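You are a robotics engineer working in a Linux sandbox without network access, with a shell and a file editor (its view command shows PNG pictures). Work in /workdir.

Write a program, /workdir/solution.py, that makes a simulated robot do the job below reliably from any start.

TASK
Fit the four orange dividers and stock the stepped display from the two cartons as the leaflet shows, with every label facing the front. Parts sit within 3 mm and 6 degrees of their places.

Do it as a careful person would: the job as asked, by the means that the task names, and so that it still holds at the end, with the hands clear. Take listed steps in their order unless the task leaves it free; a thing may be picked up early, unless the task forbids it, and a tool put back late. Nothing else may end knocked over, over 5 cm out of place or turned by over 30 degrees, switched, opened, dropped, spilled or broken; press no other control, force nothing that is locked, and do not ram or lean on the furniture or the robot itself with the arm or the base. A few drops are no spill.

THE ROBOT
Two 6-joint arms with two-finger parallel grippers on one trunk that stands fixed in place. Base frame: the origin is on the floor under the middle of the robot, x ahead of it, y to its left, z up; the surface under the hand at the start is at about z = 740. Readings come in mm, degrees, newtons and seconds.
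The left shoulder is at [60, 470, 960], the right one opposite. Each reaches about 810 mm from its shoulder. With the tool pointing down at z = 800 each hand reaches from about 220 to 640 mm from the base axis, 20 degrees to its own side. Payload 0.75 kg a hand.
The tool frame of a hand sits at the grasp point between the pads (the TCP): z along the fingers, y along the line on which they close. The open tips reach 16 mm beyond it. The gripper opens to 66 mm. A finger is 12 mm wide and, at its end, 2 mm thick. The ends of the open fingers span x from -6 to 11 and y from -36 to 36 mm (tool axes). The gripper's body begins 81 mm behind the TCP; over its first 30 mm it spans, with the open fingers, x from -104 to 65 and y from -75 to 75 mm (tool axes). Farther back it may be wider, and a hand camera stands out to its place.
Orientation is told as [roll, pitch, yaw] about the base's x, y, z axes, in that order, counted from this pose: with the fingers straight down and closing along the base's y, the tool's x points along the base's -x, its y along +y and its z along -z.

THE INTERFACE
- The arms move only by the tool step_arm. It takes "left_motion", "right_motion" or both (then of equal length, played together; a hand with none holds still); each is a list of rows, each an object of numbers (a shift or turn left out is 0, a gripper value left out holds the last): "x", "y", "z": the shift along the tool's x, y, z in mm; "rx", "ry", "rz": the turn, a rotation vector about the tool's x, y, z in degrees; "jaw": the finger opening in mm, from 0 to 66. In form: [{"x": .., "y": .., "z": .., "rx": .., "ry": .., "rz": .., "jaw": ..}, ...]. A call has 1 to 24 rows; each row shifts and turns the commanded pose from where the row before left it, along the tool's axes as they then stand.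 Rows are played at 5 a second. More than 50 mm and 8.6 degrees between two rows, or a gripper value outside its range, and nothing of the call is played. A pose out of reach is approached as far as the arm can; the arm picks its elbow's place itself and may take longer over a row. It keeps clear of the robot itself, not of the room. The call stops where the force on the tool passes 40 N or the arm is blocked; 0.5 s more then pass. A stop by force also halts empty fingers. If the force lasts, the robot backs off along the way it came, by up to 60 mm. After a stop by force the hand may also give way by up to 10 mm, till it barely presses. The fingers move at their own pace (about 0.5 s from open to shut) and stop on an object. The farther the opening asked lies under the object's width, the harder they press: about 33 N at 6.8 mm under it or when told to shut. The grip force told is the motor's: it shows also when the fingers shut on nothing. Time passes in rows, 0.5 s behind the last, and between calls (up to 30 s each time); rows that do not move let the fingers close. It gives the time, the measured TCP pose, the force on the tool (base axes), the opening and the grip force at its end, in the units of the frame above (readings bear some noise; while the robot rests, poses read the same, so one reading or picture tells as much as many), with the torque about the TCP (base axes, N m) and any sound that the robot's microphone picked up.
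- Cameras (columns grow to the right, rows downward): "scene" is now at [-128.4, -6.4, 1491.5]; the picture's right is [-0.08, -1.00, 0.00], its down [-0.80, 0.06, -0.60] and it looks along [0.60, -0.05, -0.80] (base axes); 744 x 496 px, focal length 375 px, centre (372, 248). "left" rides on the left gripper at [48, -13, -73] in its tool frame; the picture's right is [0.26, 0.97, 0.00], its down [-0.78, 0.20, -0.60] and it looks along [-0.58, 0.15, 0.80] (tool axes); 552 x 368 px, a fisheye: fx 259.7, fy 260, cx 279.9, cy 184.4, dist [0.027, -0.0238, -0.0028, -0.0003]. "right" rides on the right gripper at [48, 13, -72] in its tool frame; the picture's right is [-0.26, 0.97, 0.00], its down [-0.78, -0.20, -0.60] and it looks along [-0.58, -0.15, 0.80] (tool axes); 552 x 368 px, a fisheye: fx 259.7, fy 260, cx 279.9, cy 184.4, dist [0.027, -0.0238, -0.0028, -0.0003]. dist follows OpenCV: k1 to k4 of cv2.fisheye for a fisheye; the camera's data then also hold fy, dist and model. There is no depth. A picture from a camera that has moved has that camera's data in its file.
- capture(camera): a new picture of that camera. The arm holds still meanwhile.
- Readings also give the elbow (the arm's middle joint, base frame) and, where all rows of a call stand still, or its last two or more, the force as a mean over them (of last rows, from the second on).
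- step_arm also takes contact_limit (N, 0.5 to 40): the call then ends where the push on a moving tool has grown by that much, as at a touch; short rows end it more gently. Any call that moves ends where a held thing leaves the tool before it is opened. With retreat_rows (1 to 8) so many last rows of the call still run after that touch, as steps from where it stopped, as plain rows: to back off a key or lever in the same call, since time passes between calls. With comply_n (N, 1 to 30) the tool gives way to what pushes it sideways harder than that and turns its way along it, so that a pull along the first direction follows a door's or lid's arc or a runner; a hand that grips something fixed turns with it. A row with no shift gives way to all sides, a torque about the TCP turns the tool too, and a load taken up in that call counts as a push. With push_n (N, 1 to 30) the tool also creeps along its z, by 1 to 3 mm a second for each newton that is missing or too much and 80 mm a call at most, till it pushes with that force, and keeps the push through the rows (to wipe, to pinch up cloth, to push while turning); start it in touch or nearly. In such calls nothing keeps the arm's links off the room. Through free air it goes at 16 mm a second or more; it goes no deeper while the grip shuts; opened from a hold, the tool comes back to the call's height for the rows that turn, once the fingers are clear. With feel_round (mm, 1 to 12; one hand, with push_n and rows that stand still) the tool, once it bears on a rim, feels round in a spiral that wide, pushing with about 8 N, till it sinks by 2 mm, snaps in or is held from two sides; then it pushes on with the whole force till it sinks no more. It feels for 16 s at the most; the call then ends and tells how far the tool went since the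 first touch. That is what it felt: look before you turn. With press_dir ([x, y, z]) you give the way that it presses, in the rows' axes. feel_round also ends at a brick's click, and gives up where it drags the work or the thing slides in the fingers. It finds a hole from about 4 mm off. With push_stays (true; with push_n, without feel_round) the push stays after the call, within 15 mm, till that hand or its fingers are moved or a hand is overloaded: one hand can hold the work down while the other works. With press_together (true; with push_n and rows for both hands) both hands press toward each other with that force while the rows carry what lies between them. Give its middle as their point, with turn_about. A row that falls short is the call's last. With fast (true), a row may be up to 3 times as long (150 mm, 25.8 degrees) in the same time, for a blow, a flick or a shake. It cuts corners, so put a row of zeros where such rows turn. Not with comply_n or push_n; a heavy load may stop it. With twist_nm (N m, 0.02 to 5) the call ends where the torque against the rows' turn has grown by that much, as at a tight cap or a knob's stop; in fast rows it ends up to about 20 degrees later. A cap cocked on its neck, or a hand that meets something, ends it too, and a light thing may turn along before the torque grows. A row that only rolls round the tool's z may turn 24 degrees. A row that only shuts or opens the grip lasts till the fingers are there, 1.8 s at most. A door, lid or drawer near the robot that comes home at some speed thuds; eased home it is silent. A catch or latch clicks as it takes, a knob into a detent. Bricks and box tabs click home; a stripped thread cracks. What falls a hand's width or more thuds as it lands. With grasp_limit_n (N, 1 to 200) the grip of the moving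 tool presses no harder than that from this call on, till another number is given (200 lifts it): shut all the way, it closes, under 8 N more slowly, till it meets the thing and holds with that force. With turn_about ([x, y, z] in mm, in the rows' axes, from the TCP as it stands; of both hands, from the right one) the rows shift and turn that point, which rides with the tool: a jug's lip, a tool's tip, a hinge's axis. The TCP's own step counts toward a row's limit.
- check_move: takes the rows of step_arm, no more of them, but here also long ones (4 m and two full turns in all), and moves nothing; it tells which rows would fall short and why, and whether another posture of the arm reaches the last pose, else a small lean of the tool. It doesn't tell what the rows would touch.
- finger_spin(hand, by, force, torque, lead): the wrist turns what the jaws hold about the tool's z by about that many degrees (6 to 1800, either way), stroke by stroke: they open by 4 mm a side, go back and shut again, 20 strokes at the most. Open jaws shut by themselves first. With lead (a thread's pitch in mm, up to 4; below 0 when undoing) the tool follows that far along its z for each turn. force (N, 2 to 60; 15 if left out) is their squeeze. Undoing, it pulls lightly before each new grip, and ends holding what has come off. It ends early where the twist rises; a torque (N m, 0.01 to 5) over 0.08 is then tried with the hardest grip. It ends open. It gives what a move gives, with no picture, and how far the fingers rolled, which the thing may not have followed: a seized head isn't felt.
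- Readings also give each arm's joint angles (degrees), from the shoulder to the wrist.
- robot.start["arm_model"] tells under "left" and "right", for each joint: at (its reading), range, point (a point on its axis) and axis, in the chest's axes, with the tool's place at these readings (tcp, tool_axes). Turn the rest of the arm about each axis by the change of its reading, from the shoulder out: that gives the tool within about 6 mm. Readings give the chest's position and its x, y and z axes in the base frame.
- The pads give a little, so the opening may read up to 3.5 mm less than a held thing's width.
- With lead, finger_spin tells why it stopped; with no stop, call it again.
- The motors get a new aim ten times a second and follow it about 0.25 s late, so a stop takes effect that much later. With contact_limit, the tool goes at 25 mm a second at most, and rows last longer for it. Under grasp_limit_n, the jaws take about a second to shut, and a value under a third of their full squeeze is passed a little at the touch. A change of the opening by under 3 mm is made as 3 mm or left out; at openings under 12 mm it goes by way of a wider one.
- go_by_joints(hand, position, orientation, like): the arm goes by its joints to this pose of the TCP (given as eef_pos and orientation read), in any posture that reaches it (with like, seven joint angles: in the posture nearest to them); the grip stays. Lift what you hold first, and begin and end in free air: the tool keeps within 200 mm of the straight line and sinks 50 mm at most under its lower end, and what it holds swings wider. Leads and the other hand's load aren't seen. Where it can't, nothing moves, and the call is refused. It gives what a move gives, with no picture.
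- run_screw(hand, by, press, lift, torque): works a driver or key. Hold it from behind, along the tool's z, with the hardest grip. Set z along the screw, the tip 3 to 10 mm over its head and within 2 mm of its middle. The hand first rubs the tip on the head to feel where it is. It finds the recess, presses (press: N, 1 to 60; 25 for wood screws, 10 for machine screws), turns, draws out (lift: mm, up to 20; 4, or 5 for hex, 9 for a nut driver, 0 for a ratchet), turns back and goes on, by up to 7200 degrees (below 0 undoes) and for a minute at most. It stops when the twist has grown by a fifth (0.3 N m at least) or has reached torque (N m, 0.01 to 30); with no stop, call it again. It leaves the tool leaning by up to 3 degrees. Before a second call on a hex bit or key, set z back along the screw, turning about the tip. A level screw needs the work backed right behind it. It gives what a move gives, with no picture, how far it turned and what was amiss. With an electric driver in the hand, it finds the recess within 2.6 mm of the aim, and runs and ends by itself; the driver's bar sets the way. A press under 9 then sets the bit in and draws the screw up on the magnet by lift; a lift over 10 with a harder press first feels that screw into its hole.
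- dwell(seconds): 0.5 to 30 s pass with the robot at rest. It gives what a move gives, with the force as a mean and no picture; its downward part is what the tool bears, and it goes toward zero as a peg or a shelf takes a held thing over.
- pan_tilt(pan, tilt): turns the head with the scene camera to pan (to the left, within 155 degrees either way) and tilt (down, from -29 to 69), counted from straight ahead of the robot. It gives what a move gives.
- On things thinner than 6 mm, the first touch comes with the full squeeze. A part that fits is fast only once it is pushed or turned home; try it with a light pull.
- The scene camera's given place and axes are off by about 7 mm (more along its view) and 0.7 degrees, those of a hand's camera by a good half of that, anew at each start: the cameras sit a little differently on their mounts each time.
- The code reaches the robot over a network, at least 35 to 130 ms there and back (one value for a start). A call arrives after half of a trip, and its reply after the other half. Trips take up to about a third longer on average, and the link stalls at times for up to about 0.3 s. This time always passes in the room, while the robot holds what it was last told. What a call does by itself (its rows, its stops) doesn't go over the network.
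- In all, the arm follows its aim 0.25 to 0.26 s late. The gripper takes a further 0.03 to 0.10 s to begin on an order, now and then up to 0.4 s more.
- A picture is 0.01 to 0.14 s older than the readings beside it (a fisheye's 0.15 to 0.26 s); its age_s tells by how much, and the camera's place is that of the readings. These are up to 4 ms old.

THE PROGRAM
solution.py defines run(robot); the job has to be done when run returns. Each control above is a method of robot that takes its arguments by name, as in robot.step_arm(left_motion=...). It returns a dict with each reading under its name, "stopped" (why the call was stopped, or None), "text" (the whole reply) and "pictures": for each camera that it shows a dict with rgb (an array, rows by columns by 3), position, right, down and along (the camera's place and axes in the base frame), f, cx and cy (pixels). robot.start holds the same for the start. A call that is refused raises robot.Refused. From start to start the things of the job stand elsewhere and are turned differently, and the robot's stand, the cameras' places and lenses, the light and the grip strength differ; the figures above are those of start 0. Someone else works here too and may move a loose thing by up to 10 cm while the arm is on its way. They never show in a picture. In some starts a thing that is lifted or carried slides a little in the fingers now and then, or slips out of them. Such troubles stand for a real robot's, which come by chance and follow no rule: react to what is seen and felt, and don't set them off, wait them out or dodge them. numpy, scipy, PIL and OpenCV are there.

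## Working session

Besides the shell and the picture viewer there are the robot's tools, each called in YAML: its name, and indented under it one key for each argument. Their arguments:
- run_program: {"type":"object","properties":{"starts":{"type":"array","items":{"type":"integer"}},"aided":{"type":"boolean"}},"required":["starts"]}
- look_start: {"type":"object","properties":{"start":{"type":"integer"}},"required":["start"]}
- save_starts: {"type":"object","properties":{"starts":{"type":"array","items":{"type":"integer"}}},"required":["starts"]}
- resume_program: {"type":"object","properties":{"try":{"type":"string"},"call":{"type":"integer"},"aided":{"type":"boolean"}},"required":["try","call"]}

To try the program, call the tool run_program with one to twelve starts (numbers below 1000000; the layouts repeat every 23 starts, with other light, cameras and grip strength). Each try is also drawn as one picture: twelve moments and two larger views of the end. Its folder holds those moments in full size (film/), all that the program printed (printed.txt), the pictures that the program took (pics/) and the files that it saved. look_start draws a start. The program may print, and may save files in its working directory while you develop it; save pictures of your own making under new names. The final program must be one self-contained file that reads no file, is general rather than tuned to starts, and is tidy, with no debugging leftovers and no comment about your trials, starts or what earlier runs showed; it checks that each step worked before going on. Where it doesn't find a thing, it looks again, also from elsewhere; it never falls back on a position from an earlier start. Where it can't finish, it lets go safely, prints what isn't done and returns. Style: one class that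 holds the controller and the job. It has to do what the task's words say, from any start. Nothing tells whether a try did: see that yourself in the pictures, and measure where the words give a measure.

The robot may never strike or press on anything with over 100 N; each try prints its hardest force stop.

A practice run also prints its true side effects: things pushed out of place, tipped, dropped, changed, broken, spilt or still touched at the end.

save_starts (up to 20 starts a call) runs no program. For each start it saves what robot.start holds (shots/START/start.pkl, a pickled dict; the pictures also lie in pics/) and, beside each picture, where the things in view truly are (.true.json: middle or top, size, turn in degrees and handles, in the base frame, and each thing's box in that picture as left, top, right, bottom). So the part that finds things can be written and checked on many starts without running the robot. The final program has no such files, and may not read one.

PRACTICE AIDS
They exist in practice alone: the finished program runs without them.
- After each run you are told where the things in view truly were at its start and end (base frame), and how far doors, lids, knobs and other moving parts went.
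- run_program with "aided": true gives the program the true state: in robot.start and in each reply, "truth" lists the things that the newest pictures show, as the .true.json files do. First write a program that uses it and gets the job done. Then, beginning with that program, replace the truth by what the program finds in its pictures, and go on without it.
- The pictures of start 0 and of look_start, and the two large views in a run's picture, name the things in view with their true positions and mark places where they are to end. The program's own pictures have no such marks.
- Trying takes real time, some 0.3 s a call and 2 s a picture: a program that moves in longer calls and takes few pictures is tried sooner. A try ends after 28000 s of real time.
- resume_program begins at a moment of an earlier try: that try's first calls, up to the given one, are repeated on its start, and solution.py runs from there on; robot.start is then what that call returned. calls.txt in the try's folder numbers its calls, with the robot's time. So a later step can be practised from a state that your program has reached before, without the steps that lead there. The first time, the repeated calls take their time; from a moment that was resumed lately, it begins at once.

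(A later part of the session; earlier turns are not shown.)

```bash
cd /workdir; ls w; wc -l w/p[1-8]_*.py; cat w/mk.sh
```

```text
a.png
armfit.py
b.png
ba2.pkl
ba4a.pkl
ba4b.pkl
ba4g1.6.pkl
ba4g2.2.pkl
bak17
bak20
bak22
base.py
cal.pkl
cala.pkl
calb.pkl
cls.pkl
dba.py
dba2.py
dba3.py
dev.py
disp3.py
disp4.py
dry.py
e1.py
e10.py
e2.py
e3.py
e4.py
e5.py
e6.py
e7.py
e8.py
e9.py
ed.py
ev.pkl
ev.py
evh.py
fd.py
fd2.py
fin.py
fing.pkl
fing.py
fing2.py
geo.py
kin.py
km.py
l1.png
lay.pkl
lay.py
leaf.py
leaf2.py
lookst.py
lv096.png
lv101.png
lv105.png
m0.png
m12.png
m16.png
m4.png
m8.png
mask_left.npy
mask_right.npy
mk.sh
mkset.py
mo.py
mock.py
mont.py
neg.py
o.txt
o1.txt
old_p2_models.txt
p.png
p1_geom.py
p2_models.py
p2_sheet.py
p2_tail.py
p3_see.py
p4_fit.py
p4_survey.py
p5_arm.py
p6_plan.py
p7_robot.py
p8_job.py
plot.py
poses005.pkl
prod.pkl
prod.py
rec.py
recal.pkl
recal.py
rel.py
relst.py
res.py
resid.py
sagfit.py
scenes.pkl
see.py
set
sfm.py
sub.py
sv.py
svd.py
svt.py
svtruea.pkl
svtrueb.pkl
t.py
t2.py
tex.py
tr.py
zoom.py
   177 w/p1_geom.py
    97 w/p2_models.py
    38 w/p2_sheet.py
    14 w/p2_tail.py
   156 w/p3_see.py
   241 w/p4_fit.py
   137 w/p4_survey.py
   113 w/p5_arm.py
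    58 w/p6_plan.py
   317 w/p7_robot.py
   506 w/p8_job.py
  1854 total
#!/bin/bash
# usage: mk.sh tail.py  -> ../solution.py
cd /workdir/w; cat p[1-8]_*.py "$@" > ../solution.py; python3 -m py_compile ../solution.py && wc -l ../solution.py
```

```bash
cd /workdir/w; cat p8_job.py
```

```text
    # -------------------------------------------------------------- looking at a thing

    def on_display(self, thing):
        spot = carry(inverse(self.display.pose), thing.pose[:3, 3])
        return np.all((DISPLAY.low < spot)[:2] & (spot < DISPLAY.high)[:2])

    def surroundings(self, thing):
        """What may hide a standing thing; the slots of the rest are not known exactly enough to tell what they hide."""
        if thing.shape is not DIVIDER or self.on_display(thing):
            return self.obstacles(thing)
        return self.obstacles(thing) + [Record(shape=COLLAR, pose=pose((*thing.pose[:2, 3], self.display.pose[2, 3]), Z * heading(thing.pose)))]

    def stances(self, thing):
        """The poses in which to look for a thing; a divider may rest on the rim of its slot or lean in its mouth."""
        for place in self.places:
            slot = self.display.pose @ place.pose
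            if thing.shape is place.shape is DIVIDER and norm(slot[:3, 3] - thing.pose[:3, 3]) < 25:
                tilts = ((0, 0, 0), (3, 6, -11), (-3, 6, 11), (0, 12, 0))
                return [slot @ pose((x, 0, z), Y * tilt) for x, z, tilt in tilts] + [leaning(slot, 18)]
        return [thing.pose]

    def look(self, hand, thing, span, any_heading=False):
        """Finds a standing thing in a new picture; gives the fit, or None if it is not where it was thought to be."""
        view = self.snap(hand)
        shelved = self.on_display(thing)
        if shelved:
            fit([view], [self.display], [], self.obstacles(), (6, 4, 3, 2, 2))
        rise = 0.4 if shelved and thing.shape is not DIVIDER else 2.5
        found = max((locate(view, Record(shape=thing.shape, pose=stance), self.surroundings(thing), span, rise, any_heading)
                     for stance in self.stances(thing)), key=lambda trial: trial.match)
        if found.label < 0.85 if thing.shape is BOX else found.match < 0.43 and found.label < 0.65:
            return None
        if any_heading:
            thing.known = found.label > 0.6 or not thing.shape.labels
        thing.pose = found.pose
        if thing.shape.period == 180 or thing.shape is CAN and any_heading:
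            toward = thing.pose[:3, 3] - shoulder(hand)
            if (thing.pose[:3, 0] @ toward if thing.shape is CAN else thing.pose[0, 0]) < 0:
                thing.pose = turned(thing.pose, 180)
        return found

    def viewpoints(self, thing):
        """Hands and poses from which to see a thing, each with its cost and the spots on the thing that it sees."""
        form, scenery = thing.shape, self.obstacles()
        sides = ring(np.arange(0, 360, 15), 1, 1)
        spots = np.array([(*side * form.high[:2], form.high[2] * share) for side in sides for share in (0.2, 0.35, 0.5)])
        normals = np.repeat(np.c_[sides, np.zeros(len(sides))], 3, 0)
        if form is BOX:
            spots[::3, 2], normals[::3] = form.high[2], Z
        elif form is DIVIDER:
            spots[:, 2], normals = spots[:, 2] + 20, np.sign(normals.round(3)) * Y
        spots, normals = carry(thing.pose, spots), normals @ thing.pose[:3, :3].T
        middle, out = carry(thing.pose, form.middle), []
        for hand, mount in MOUNTS.items():
            for azimuth, pitch, distance in spread(range(-100, 101, 20), (-10, 0, 12, 28, 44), (150, 185, 220)):
                tool = tool_pose((0, 0, 0), azimuth, pitch)
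                eye = middle - distance * (tool @ mount)[:3, 2]
                tool = shifted(tool, eye - (tool @ mount)[:3, 3])
                cost = self.strain(hand, tool) / 4 + distance / 300 + max(0, pitch - 12) / 25 + 0.2 * self.arms[hand].parked
                if np.isfinite(cost):
                    facing = (normals * unit(eye - spots)).sum(1) > 0.35
                    clear = cast(eye, unit(spots - eye), scenery)[0] > norm(spots - eye) - 8
                    out.append(Record(hand=hand, tool=tool, cost=cost, sees=facing & clear))
        return out, 1 - 0.6 * normals[:, 0]

    def inspect(self, thing, span=15):
        """Looks at a thing from above and from several sides, till its place and its front are known."""
        options, interest = self.viewpoints(thing)
        seen = False
        for turn in range(5):
            options.sort(key=lambda option: option.cost - 1.5 * (option.sees @ interest / 20) ** 0.5)
            while options and self.clearance(options[0].hand, joints_for(options[0].hand, options[0].tool),
                                             OPEN, self.obstacles()) < 16:
                options.pop(0)
            if not options or turn == 3 and not seen:
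                break
            best = options.pop(0)
            self.visit(best.hand, best.tool, OPEN)
            found = self.look(best.hand, thing, 7 if seen else span + 7 * turn, any_heading=not thing.known)
            seen = seen or bool(found)
            if found and thing.known and (found.label > 0.5 or thing.shape not in ROUND):
                break
            interest = interest * np.where(best.sees, 0.15, 1)
        if not seen:
            raise Trouble(f'the {thing.shape.name} is not where it was')

    def watch_load(self, hand):
        """Sees how the held thing sits in the fingers, against a portrait that is taken while it still stands."""
        if not self.grips(hand):
            raise Trouble(f'the {hand} hand has lost its load')
        thing, view = self.arms[hand].held, self.snap(hand)
        thing.pose, scenery = view.tool @ thing.in_hand, self.obstacles(thing)
        if self.on_display(thing):
            fit([view], [self.display], [], scenery + [thing], (6, 4, 3, 2, 2))
        if thing.portrait is None:
            thing.pose = fit_held(view, thing.shape, thing.pose, carry(view.tool, thing.grasp.contact), scenery,
                                  (0.1, 0.5, 0.1, 1, 0.05, 1 if thing.shape in (BOX, DIVIDER) else 0.1), (9, 6, 6, 4, 3, 3)).pose
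            thing.portrait = portrait(view, thing, scenery)
        else:
            thing.pose = view.pose @ inverse(thing.camera) @ thing.in_hand
            thing.pose = locate_held(view, thing, scenery).pose
        thing.camera, thing.in_hand = inverse(view.tool) @ view.pose, inverse(view.tool) @ thing.pose

    # -------------------------------------------------------------- planning

    def stations(self, thing):
        """Poses at which a thing can be set down and taken anew: on the free table, or for a divider in its rest."""
        if thing.shape is DIVIDER:
            rests = [other for other in self.things if other.shape is REST]
            slots = [thing.pose @ pose(Y * REST_PITCH * count) for count in (-3, -2, -1, 1, 2, 3)]
            return [slot for slot in slots if gaps(carry(slot, X * [[-25], [25]]), rests).max() < 12
                    and gaps(carry(slot, DIVIDER.middle[None]), self.obstacles(thing, *rests))[0] > 15]
        spots = [(x, y, self.display.pose[2, 3]) for x in (280, 340, 400) for y in range(-300, 301, 75)]
        others = [self.display] + self.obstacles(thing)[2:]
        spots = [spot for spot in spots if gaps(spot + Z[None] * 10, others, 200)[0] > 45 + norm(thing.shape.high[:2])]
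        return [pose(spot, Z * turn) for spot in spots for turn in range(-180, 180, 20)]

    def in_the_way(self, thing, frame):
        """The goods and dividers that a thing would overlap at this pose."""
        points = carry(frame, np.vstack([thing.shape.edge, thing.shape.edge / 2 + thing.shape.middle / 2]))
        return [other for other in self.obstacles(thing) if other.shape in GOODS and gaps(points, [other]).min() < -3]

    def room(self, hand, thing, tool, grasp, jaw):
        """The least gap between the hand and other things as it comes to a thing or leaves it."""
        poses = np.array([tool, backed(tool, grasp, STAND_OFF / 2), backed(tool, grasp), shifted(tool, Z * LIFT / 2)])
        return min(self.clearance(hand, joints, jaw, self.obstacles(thing)) for joints in joints_for(hand, poses))

    def opening(self, hand, thing, tool, grasp):
        """The opening that keeps the fingers farthest from both the thing and its neighbours."""
        jaws = np.minimum(grasp.width + np.array([10, 14, 18, 24]), OPEN)
        return max(jaws, key=lambda jaw: min((jaw - grasp.width) / 2, self.room(hand, thing, tool, grasp, jaw) + jaw / 100))

    def plan(self, thing, goal, direct=True):
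        """The first leg of the cheapest way to take a thing to its goal, directly or by a station on the table."""
        form = thing.shape
        frames = np.array([thing.pose, goal] + self.stations(thing))
        options = [(hand, grasp) for hand in SIDES for grasp in form.grasps]
        costs = np.full((len(frames), len(options)), np.inf)
        for rows in (slice(2), slice(2, None)):
            for hand, columns in zip(SIDES, np.split(np.arange(len(options)), 2)):
                useful = np.isfinite(costs[:2, columns]).any(0) | (rows.stop == 2)
                strains = self.strain(hand, frames[rows, None, None] @ form.tools[useful]) @ (1, 0.25, 0.25)
                costs[rows, columns[useful]] = strains + np.array([grasp.cost / 2 for grasp in form.grasps])[useful]
        useful = np.flatnonzero(np.isfinite(costs[:2]).any(0))
        if direct and self.in_the_way(thing, goal):
            return None
        options, costs, checked = [options[k] for k in useful], costs[:, useful], set()
        while options:
            first, second = costs[0] + costs[1:], costs[1] + costs[1:]
            totals = first.min(1) + np.r_[0 if direct else np.inf, second[1:].min(1) + 1.5]
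            best = totals.argmin()
            if not np.isfinite(totals[best]):
                break
            there, onward = first[best].argmin(), second[best].argmin()
            fresh = {(0, there), (best + 1, there)} | ({(best + 1, onward), (1, onward)} if best else set())
            if fresh <= checked:
                hand, grasp = options[there]
                return Record(thing=thing, hand=hand, grasp=grasp, target=frames[best + 1], last=not best, cost=totals[best])
            for row, column in fresh - checked:
                hand, grasp = options[column]
                gap = self.room(hand, thing, frames[row] @ grasp.tool, grasp, grasp.width + 11)
                costs[row, column] += np.inf if gap < 0.5 else max(0, 11 - gap) ** 2 / 35 + 3 * max(0, 3 - gap)
            checked |= fresh
        return None

    def plan_leaning(self, thing, slot):
        """The plan with the least lean that brings a divider well within reach of a far slot."""
        for roll in range(6, 22, 2):
            if self.plan(thing, leaning(slot, roll - 1)):
                return self.plan(thing, leaning(slot, roll))
        return None

    # -------------------------------------------------------------- taking and setting down

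    def pick(self, hand, thing, grasp):
        arm, form = self.arms[hand], thing.shape
        tool = thing.pose @ grasp.tool
        self.visit(hand, backed(tool, grasp), self.opening(hand, thing, tool, grasp))
        if not self.look(hand, thing, 7):
            raise Trouble(f'the {form.name} is not where it was')
        tool = thing.pose @ grasp.tool
        self.glide(hand, backed(tool, grasp, 0.6 * STAND_OFF), stride=7)
        for again in range(4):
            self.glide(hand, backed(tool, grasp, 8), tool, stride=5 if again else 8)
            miss = difference(self.tool(hand), tool)[:3] @ tool[:3, :3]
            self.trace('reach', miss.round(1))  # DEV
            if np.all(np.abs(miss) < (2.5, 1.5, 2.5)):
                break
        self.send(hand, [], 0, rest=7, grasp_limit_n=form.squeeze)
        if abs(arm.jaw - grasp.width + 1.5) > (6 if grasp.width > 10 else 2.2):
            raise Trouble(f'the fingers closed to {arm.jaw} mm on the {form.name}')
        here = self.tool(hand)
        arm.held, thing.in_hand = thing, inverse(here) @ thing.pose
        thing.in_hand[1, 3] -= carry(thing.in_hand @ grasp.tool, grasp.contact)[1]
        thing.grasp, thing.origin, thing.portrait = grasp, thing.pose, None
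        self.watch_load(hand)

    def holding(self, hand, grasp, target):
        """The tool pose that sets the held thing upright on the target, or leaning where the hand has no room for that."""
        thing, planned = self.arms[hand].held, target @ grasp.tool
        exact, jaw = target @ inverse(thing.in_hand), self.arms[hand].jaw + 10
        wanted = min(self.room(hand, thing, planned, grasp, jaw) - 2, 6)
        for share in (0, 0.25, 0.5, 0.75, 1):
            tool = nudged(exact, np.r_[0, 0, 0, share * difference(exact, planned)[3:]], target[:3, 3])
            tool[2, 3] += foot(thing.shape, target)[2] - foot(thing.shape, tool @ thing.in_hand)[2]
            if np.isfinite(self.strain(hand, tool)) and self.room(hand, thing, tool, grasp, jaw) > wanted:
                break
        return tool

    def miss(self, hand, target):
        """How far the foot of the held thing is from the target."""
        thing = self.arms[hand].held
        return foot(thing.shape, target) - foot(thing.shape, self.tool(hand) @ thing.in_hand)

    def hover(self, hand, grasp, target, tolerance):
        """Lowers the held thing again and again, till it is seen to hang just over the target."""
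        thing, over = self.arms[hand].held, shifted(target, Z * 1.2)
        if norm(difference(self.tool(hand) @ thing.in_hand, target)) > 10:
            self.bring(hand, target @ grasp.tool, LIFT)
            self.glide(hand, shifted(self.holding(hand, grasp, target), Z * 14))
        tool = self.holding(hand, grasp, over)

        def within(slack):
            miss = self.miss(hand, over)
            self.trace('hop', miss.round(1), difference(self.tool(hand), tool)[3:].round(1))  # DEV
            return norm(miss[:2]) < tolerance + slack and abs(miss[2]) < 1.1 + tolerance / 8 + slack

        for hop in range(30):
            self.glide(hand, shifted(tool, Z * 7), tool, stride=4.6)
            if within(0.06 * hop) or hop % 4 == 3:
                self.send(hand, [], rest=1)
                self.watch_load(hand)
                if within(0.06 * hop + 0.4):
                    return
                tool = self.holding(hand, grasp, over)
        raise Trouble(f'the {thing.shape.name} cannot be set down')

    def put(self, hand, grasp, target, tolerance=6):
        self.hover(hand, grasp, target, tolerance)
        self.release(hand, grasp, target)

    def bring(self, hand, tool, height):
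        """Lifts the held thing as far as there is room, carries it to so high over a pose of the tool, and looks at it."""
        arm, here = self.arms[hand], self.tool(hand)
        rest = arm.held.origin[2, 3] + LIFT - (here @ arm.held.in_hand)[2, 3]
        if rest > 10:
            stages = [raised(hand, here, rest * share) for share in (1 / 3, 2 / 3, 1)]
            room = [min(self.clearance(hand, joints_for(hand, stage), arm.jaw, self.obstacles(arm.held), arm.held), 4)
                    for stage in stages]
            self.glide(hand, stages[np.argmax(room + np.arange(3))], rest=0)
        self.visit(hand, pulled_in(hand, shifted(tool, Z * height)))
        self.watch_load(hand)

    def insert(self, hand, grasp, target):
        """Takes a divider to its slot, lowers it and works it to and fro till it sinks in."""
        thing = self.arms[hand].held
        if lean(target) > 3 and norm(difference(self.tool(hand) @ thing.in_hand, target)) < 10:
            return self.shove(hand, grasp, target)
        for _ in range(3):
            self.bring(hand, target @ grasp.tool, LIFT + 20)
            swing = difference(inverse(grasp.tool), thing.in_hand)[4]
            if swing < 14:
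                break
            self.tip_back(hand, grasp, swing)
        self.glide(hand, shifted(self.holding(hand, grasp, target), Z * (SLOT_DEPTH + 14)), rest=3)
        self.watch_load(hand)
        tool, offset = self.holding(hand, grasp, target), np.zeros(3)
        self.glide(hand, shifted(tool, Z * (SLOT_DEPTH + 6)), stride=4, free=False)
        for hop in range(14):
            rises = SLOT_DEPTH + np.array([7, 2, -7][hop == 0:])
            self.glide(hand, *(shifted(tool, offset + Z * rise) for rise in rises), stride=4.6, free=False)
            miss = self.miss(hand, target)
            self.trace('hop', miss.round(1), difference(self.tool(hand), tool)[3:].round(1))  # DEV
            if -miss[2] < SLOT_DEPTH - 3 or hop % 3 == 2:
                sways = (0,) if hop < 2 else (0, 4, -5, 0)
                self.glide(hand, *(shifted(tool, offset / 2 + sway * target[:3, 0] - Z * 4) for sway in sways),
                           stride=4, rest=3, free=False)
                self.trace('seat', self.miss(hand, target).round(1))  # DEV
                if self.miss(hand, target)[2] > -4:
                    self.watch_load(hand)
                    return self.shove(hand, grasp, self.settled(thing))
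            offset[:2] = np.clip(offset + 0.5 * miss, -4, 4)[:2]
        raise Trouble('the divider does not go into its slot')

    def settled(self, thing):
        """A divider's pose moved along its slot toward the lower end, if the other end rests on the slot's rim."""
        slope = thing.pose[2, 0]
        return shifted(thing.pose, -7 * np.sign(slope) * (abs(slope) > 0.06) * thing.pose[:3, 0] * [1, 1, 0])

    def shove(self, hand, grasp, target):
        """Slides the held divider along its slot to the target, and lets it drop in."""
        tool = target @ inverse(self.arms[hand].held.in_hand)
        if norm(difference(self.tool(hand), tool)) > 3:
            self.glide(hand, tool, stride=3, free=False)
        self.release(hand, grasp, target)

    def lean_in(self, hand, grasp, target):
        """Sets a divider leaning into the mouth of a far slot, and rights it with one finger so that it drops in."""
        arm, inward = self.arms[hand], -SIDES[hand]
        for _ in range(6):
            self.hover(hand, grasp, shifted(target, Z * 6), 0.8)
            self.glide(hand, shifted(self.tool(hand), -8 * Z), stride=3, rest=3, free=False)
            self.watch_load(hand)
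            self.trace('dip', self.miss(hand, target).round(1), arm.held.pose[2, :2])  # DEV
            if self.miss(hand, target)[2] > -2 and abs(arm.held.pose[2, 0]) < 0.05:
                break
        else:
            raise Trouble('the divider misses its slot')
        slot = self.stances(arm.held)[0]
        tools = np.array([slot @ tool_pose((-18, inward, 38), inward * azimuth, 60) @ pose((0, inward * 7, -FINGERTIP))
                          for azimuth in range(8, 36, 2)])
        tool = tools[np.isfinite(self.strain(hand, tools)).argmax()]
        self.send(hand, [], 14, rest=2)
        arm.held.pose, arm.held = slot, None
        self.glide(hand, tool, stride=3, free=False)
        self.glide(hand, backed(tool, grasp), rest=3)

    def tip_back(self, hand, grasp, swing):
        """Draws a divider that has swung nose down over the lip of the back tier, which turns it back in the fingers."""
        thing, strokes = self.arms[hand].held, []
        pivot = carry(inverse(thing.in_hand), grasp.contact)
        for y in (-170, -90, -47, -5, 70, 120, 170):
            lip = self.display.pose @ pose((BACK_LIP[0], y, BACK_LIP[1]))
            frames = [lip @ pose(turn=Y * angle) @ pose(-24 * X) for angle in np.linspace(swing, 0, 8)]
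            tools = np.array([pose(carry(frame, pivot), (lip @ grasp.tool)[:3, :3]) @ pose(-grasp.contact) for frame in frames])
            gap = min(self.clearance(hand, joints, 4, self.obstacles(thing)) for joints in joints_for(hand, tools))
            if gap > 5 and not self.in_the_way(thing, frames[-1]):
                strokes.append((self.strain(hand, tools).max(), y, tools, frames[-1]))
        if not strokes or not np.isfinite(min(strokes)[0]):
            raise Trouble('the divider has swung round in the fingers')
        tools, level = min(strokes)[2:]
        self.visit(hand, pulled_in(hand, shifted(tools[0], 25 * X + 30 * Z)))
        self.glide(hand, shifted(tools[0], 25 * X + 2 * Z), *tools, shifted(tools[-1], -3 * Z), stride=4, free=False)
        thing.in_hand = inverse(tools[-1]) @ level

    def release(self, hand, grasp, target):
        arm = self.arms[hand]
        thing, here = arm.held, self.tool(hand)
        left_at = here @ thing.in_hand
        thing.pose = pose((*left_at[:2, 3], target[2, 3]), Z * heading(left_at))
        self.send(hand, [], self.opening(hand, thing, here, grasp), rest=3)
        arm.held = None
        self.glide(hand, backed(here, grasp), rest=3)

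    # -------------------------------------------------------------- the job

    def is_home(self, thing, place, tolerance):
        """Whether a thing is within so many millimetres and twice as many degrees of a place; a slot guides its divider."""
        off = difference(self.display.pose @ place.pose, thing.pose)
        if thing.shape is DIVIDER:
            return norm(off[:2]) < 3.5 and abs(off[2]) < 2.5 and abs(thing.pose[2, 0]) < 0.06 and abs(thing.pose[1, 0]) < 0.1
        return norm(off[:2]) < tolerance and abs(off[2]) < 3 and abs(off[5]) < 2 * tolerance

    def choose(self, place):
        """Gives the place one of the free things of its kind, so that the others can reach their places too."""
        places = [other for other in self.places if other.shape is place.shape and other.thing is None]
        taken = [other.thing for other in self.places]
        free = [thing for thing in self.things if thing.shape is place.shape and thing not in taken]
        if not free:
            raise Trouble(f'no {place.shape.name} is in sight')
        costs = np.zeros((len(places), len(free)))
        for row, column in np.ndindex(costs.shape if len(free) > 1 else (0, 0)):
            goal = self.display.pose @ places[row].pose
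            leg = self.plan(free[column], goal)
            cost = 0 if norm(free[column].pose[:3, 3] - goal[:3, 3]) < 25 else 5 + (leg.cost if leg else 30)
            costs[row, column] = 1.5 * cost - 200 if places[row] is place else cost
        pairs = dict(zip(*linear_sum_assignment(costs)))
        place.thing = free[pairs[places.index(place)]]

    def make_room(self, thing, goal):
        """Plans to set aside what takes up a thing's goal, lies on the thing or keeps the hand from it."""
        near = [other for other in self.obstacles(thing) if other.shape in GOODS and not other.home
                and norm(other.pose[:2, 3] - thing.pose[:2, 3]) < 150]
        near.sort(key=lambda other: other.pose[0, 3] / 2 + norm(other.pose[:2, 3] - thing.pose[:2, 3]) - other.shape.high[2])
        for other in self.in_the_way(thing, goal) + self.in_the_way(thing, shifted(thing.pose, 10 * Z)) + near:
            place = next(place for place in self.places[::-1] if place.shape is other.shape and place.thing in (None, other))
            other.home = False
            if not other.known:
                self.inspect(other)
            if leg := self.plan(other, self.display.pose @ place.pose, direct=False):
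                return leg
        raise Trouble(f'the {thing.shape.name} cannot be brought to its place')

    def fill(self, place):
        """Brings a thing to the place, and takes it up again till it is seen to stand there exactly."""
        if place.thing is None:
            self.choose(place)
        thing, correction, misses = place.thing, np.zeros(6), 0
        for _ in range(10):
            if not thing.known:
                self.inspect(thing)
            if self.is_home(thing, place, min(1.2 + 0.2 * misses, 2.3)):
                thing.home = True
                return
            goal = self.display.pose @ place.pose
            close = thing.shape is not DIVIDER and norm(difference(thing.pose, goal)) < 10
            caught = thing.shape is DIVIDER and abs(thing.pose[2, 0]) > 0.06 and norm(difference(thing.pose, goal)[:3]) < 15
            leg = caught and misses < 3 and self.plan(thing, self.settled(thing)) or self.plan(thing, nudged(goal, correction))
            far = not leg and thing.shape is DIVIDER and self.plan_leaning(thing, goal)
            leg = leg or far or self.make_room(thing, goal)
            self.trace('leg', leg)  # DEV
            self.pick(leg.hand, leg.thing, leg.grasp)
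            if leg.thing.shape is not DIVIDER:
                self.put(leg.hand, leg.grasp, leg.target, 0.7 if leg.last else 6)
            else:
                (self.lean_in if far and leg.last else self.insert)(leg.hand, leg.grasp, leg.target)
            if leg.last:
                self.inspect(thing, 7)
                correction += close * np.clip(difference(thing.pose, goal), -3, 3) * [0.4, 0.4, 0, 0, 0, 0.4]
                misses += 1
        raise Trouble(f'the {place.shape.name} does not stay in its place')

    def list_places(self):
        """The places in the leaflet's order, and within each of its steps the farthest first."""
        def distance(place):
            return min(norm((self.display.pose @ place.pose)[:2, 3] - shoulder(hand)[:2]) for hand in SIDES)

        steps = [[Record(shape=form, pose=pose(spot), thing=None, troubles=0) for form, *spot in step] for step in STEPS]
        self.places = [place for step in steps for place in sorted(step, key=distance, reverse=True)]

    def open_places(self):
        return [place for place in self.places if not (place.thing and place.thing.home)]

    def recheck(self):
        """Looks once more at everything in the display that nothing lies on."""
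        for place in self.places:
            covered = any(np.allclose(other.pose[:3, 3], place.pose[:3, 3] + Z * BOX.high[2], atol=1) for other in self.places)
            if place.thing and place.thing.home and not covered:
                place.thing.home = False
                self.inspect(place.thing, 7)
                place.thing.home = self.is_home(place.thing, place, 2.6)

    def grips(self, hand):
        """Whether the thing that the hand took is still between its fingers."""
        arm = self.arms[hand]
        return arm.held and arm.jaw > (0.6 * arm.held.grasp.width if arm.held.shape is not DIVIDER else SHUT)

    def let_go(self, hand):
        """Puts what the hand still holds back, or else on the table, and takes the hand clear."""
        arm = self.arms[hand]
        thing = arm.held
        for attempt in range(4):
            with suppress(Trouble):
                if arm.held:
                    self.send(hand, [], rest=8)
                if self.grips(hand):
                    spare = sorted(self.stations(thing), key=lambda spot: self.strain(hand, spot @ thing.grasp.tool))
                    self.glide(hand, raised(hand, self.tool(hand), 25), free=False)
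                    set_down = self.insert if thing.shape is DIVIDER else self.put
                    set_down(hand, thing.grasp, spare[0] if spare and attempt else thing.origin)
        if arm.held and arm.jaw > SHUT:
            with suppress(Trouble):
                self.send(hand, [shifted(arm.aim, -Z * depth) for depth in range(10, 250, 10)], contact_limit=8)
        if not arm.parked:
            if arm.held:
                self.things.remove(thing)
            here, arm.held = self.tool(hand), None
            self.send(hand, [], min(max(arm.jaw + 12, 30), OPEN), rest=3)
            if self.clearance(hand, self.joints(hand), arm.jaw, self.obstacles()) < 40:
                with suppress(Trouble):
                    self.glide(hand, raised(hand, here @ pose(-20 * Z), 30), free=False)
        self.park(hand)

    def work(self):
        """Fills the places in their order; after any trouble it frees the hands and surveys the table anew."""
        checked = fresh = False
        for _ in range(60):
            waiting = [place for place in self.open_places() if place.troubles < 5]
            if not waiting and checked:
                return
            try:
                if not fresh:
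                    for hand in SIDES:
                        self.let_go(hand)
                    self.survey()
                    fresh = True
                if waiting:
                    checked = False
                    self.fill(waiting[0])
                else:
                    self.recheck()
                    checked = True
            except Trouble as trouble:
                print(f'Looking again: {trouble}.')
                fresh = False
                for place in waiting[:1]:
                    place.troubles += 1

    def run(self):
        try:
            self.find_display()
            self.survey(close=False)
            for hand in SIDES:
                self.calibrate(hand)
            self.list_places()
            self.work()
        except Trouble as trouble:
            print(f'Giving up with nothing done: {trouble}.')
        for hand in SIDES:
            try:
                self.let_go(hand)
            except Trouble as trouble:
                print(f'The {hand} hand may not be clear: {trouble}.')
        for place in self.open_places():
            print(f'Not done: the {place.shape.name} at {place.pose[:2, 3]} in the display.')
```

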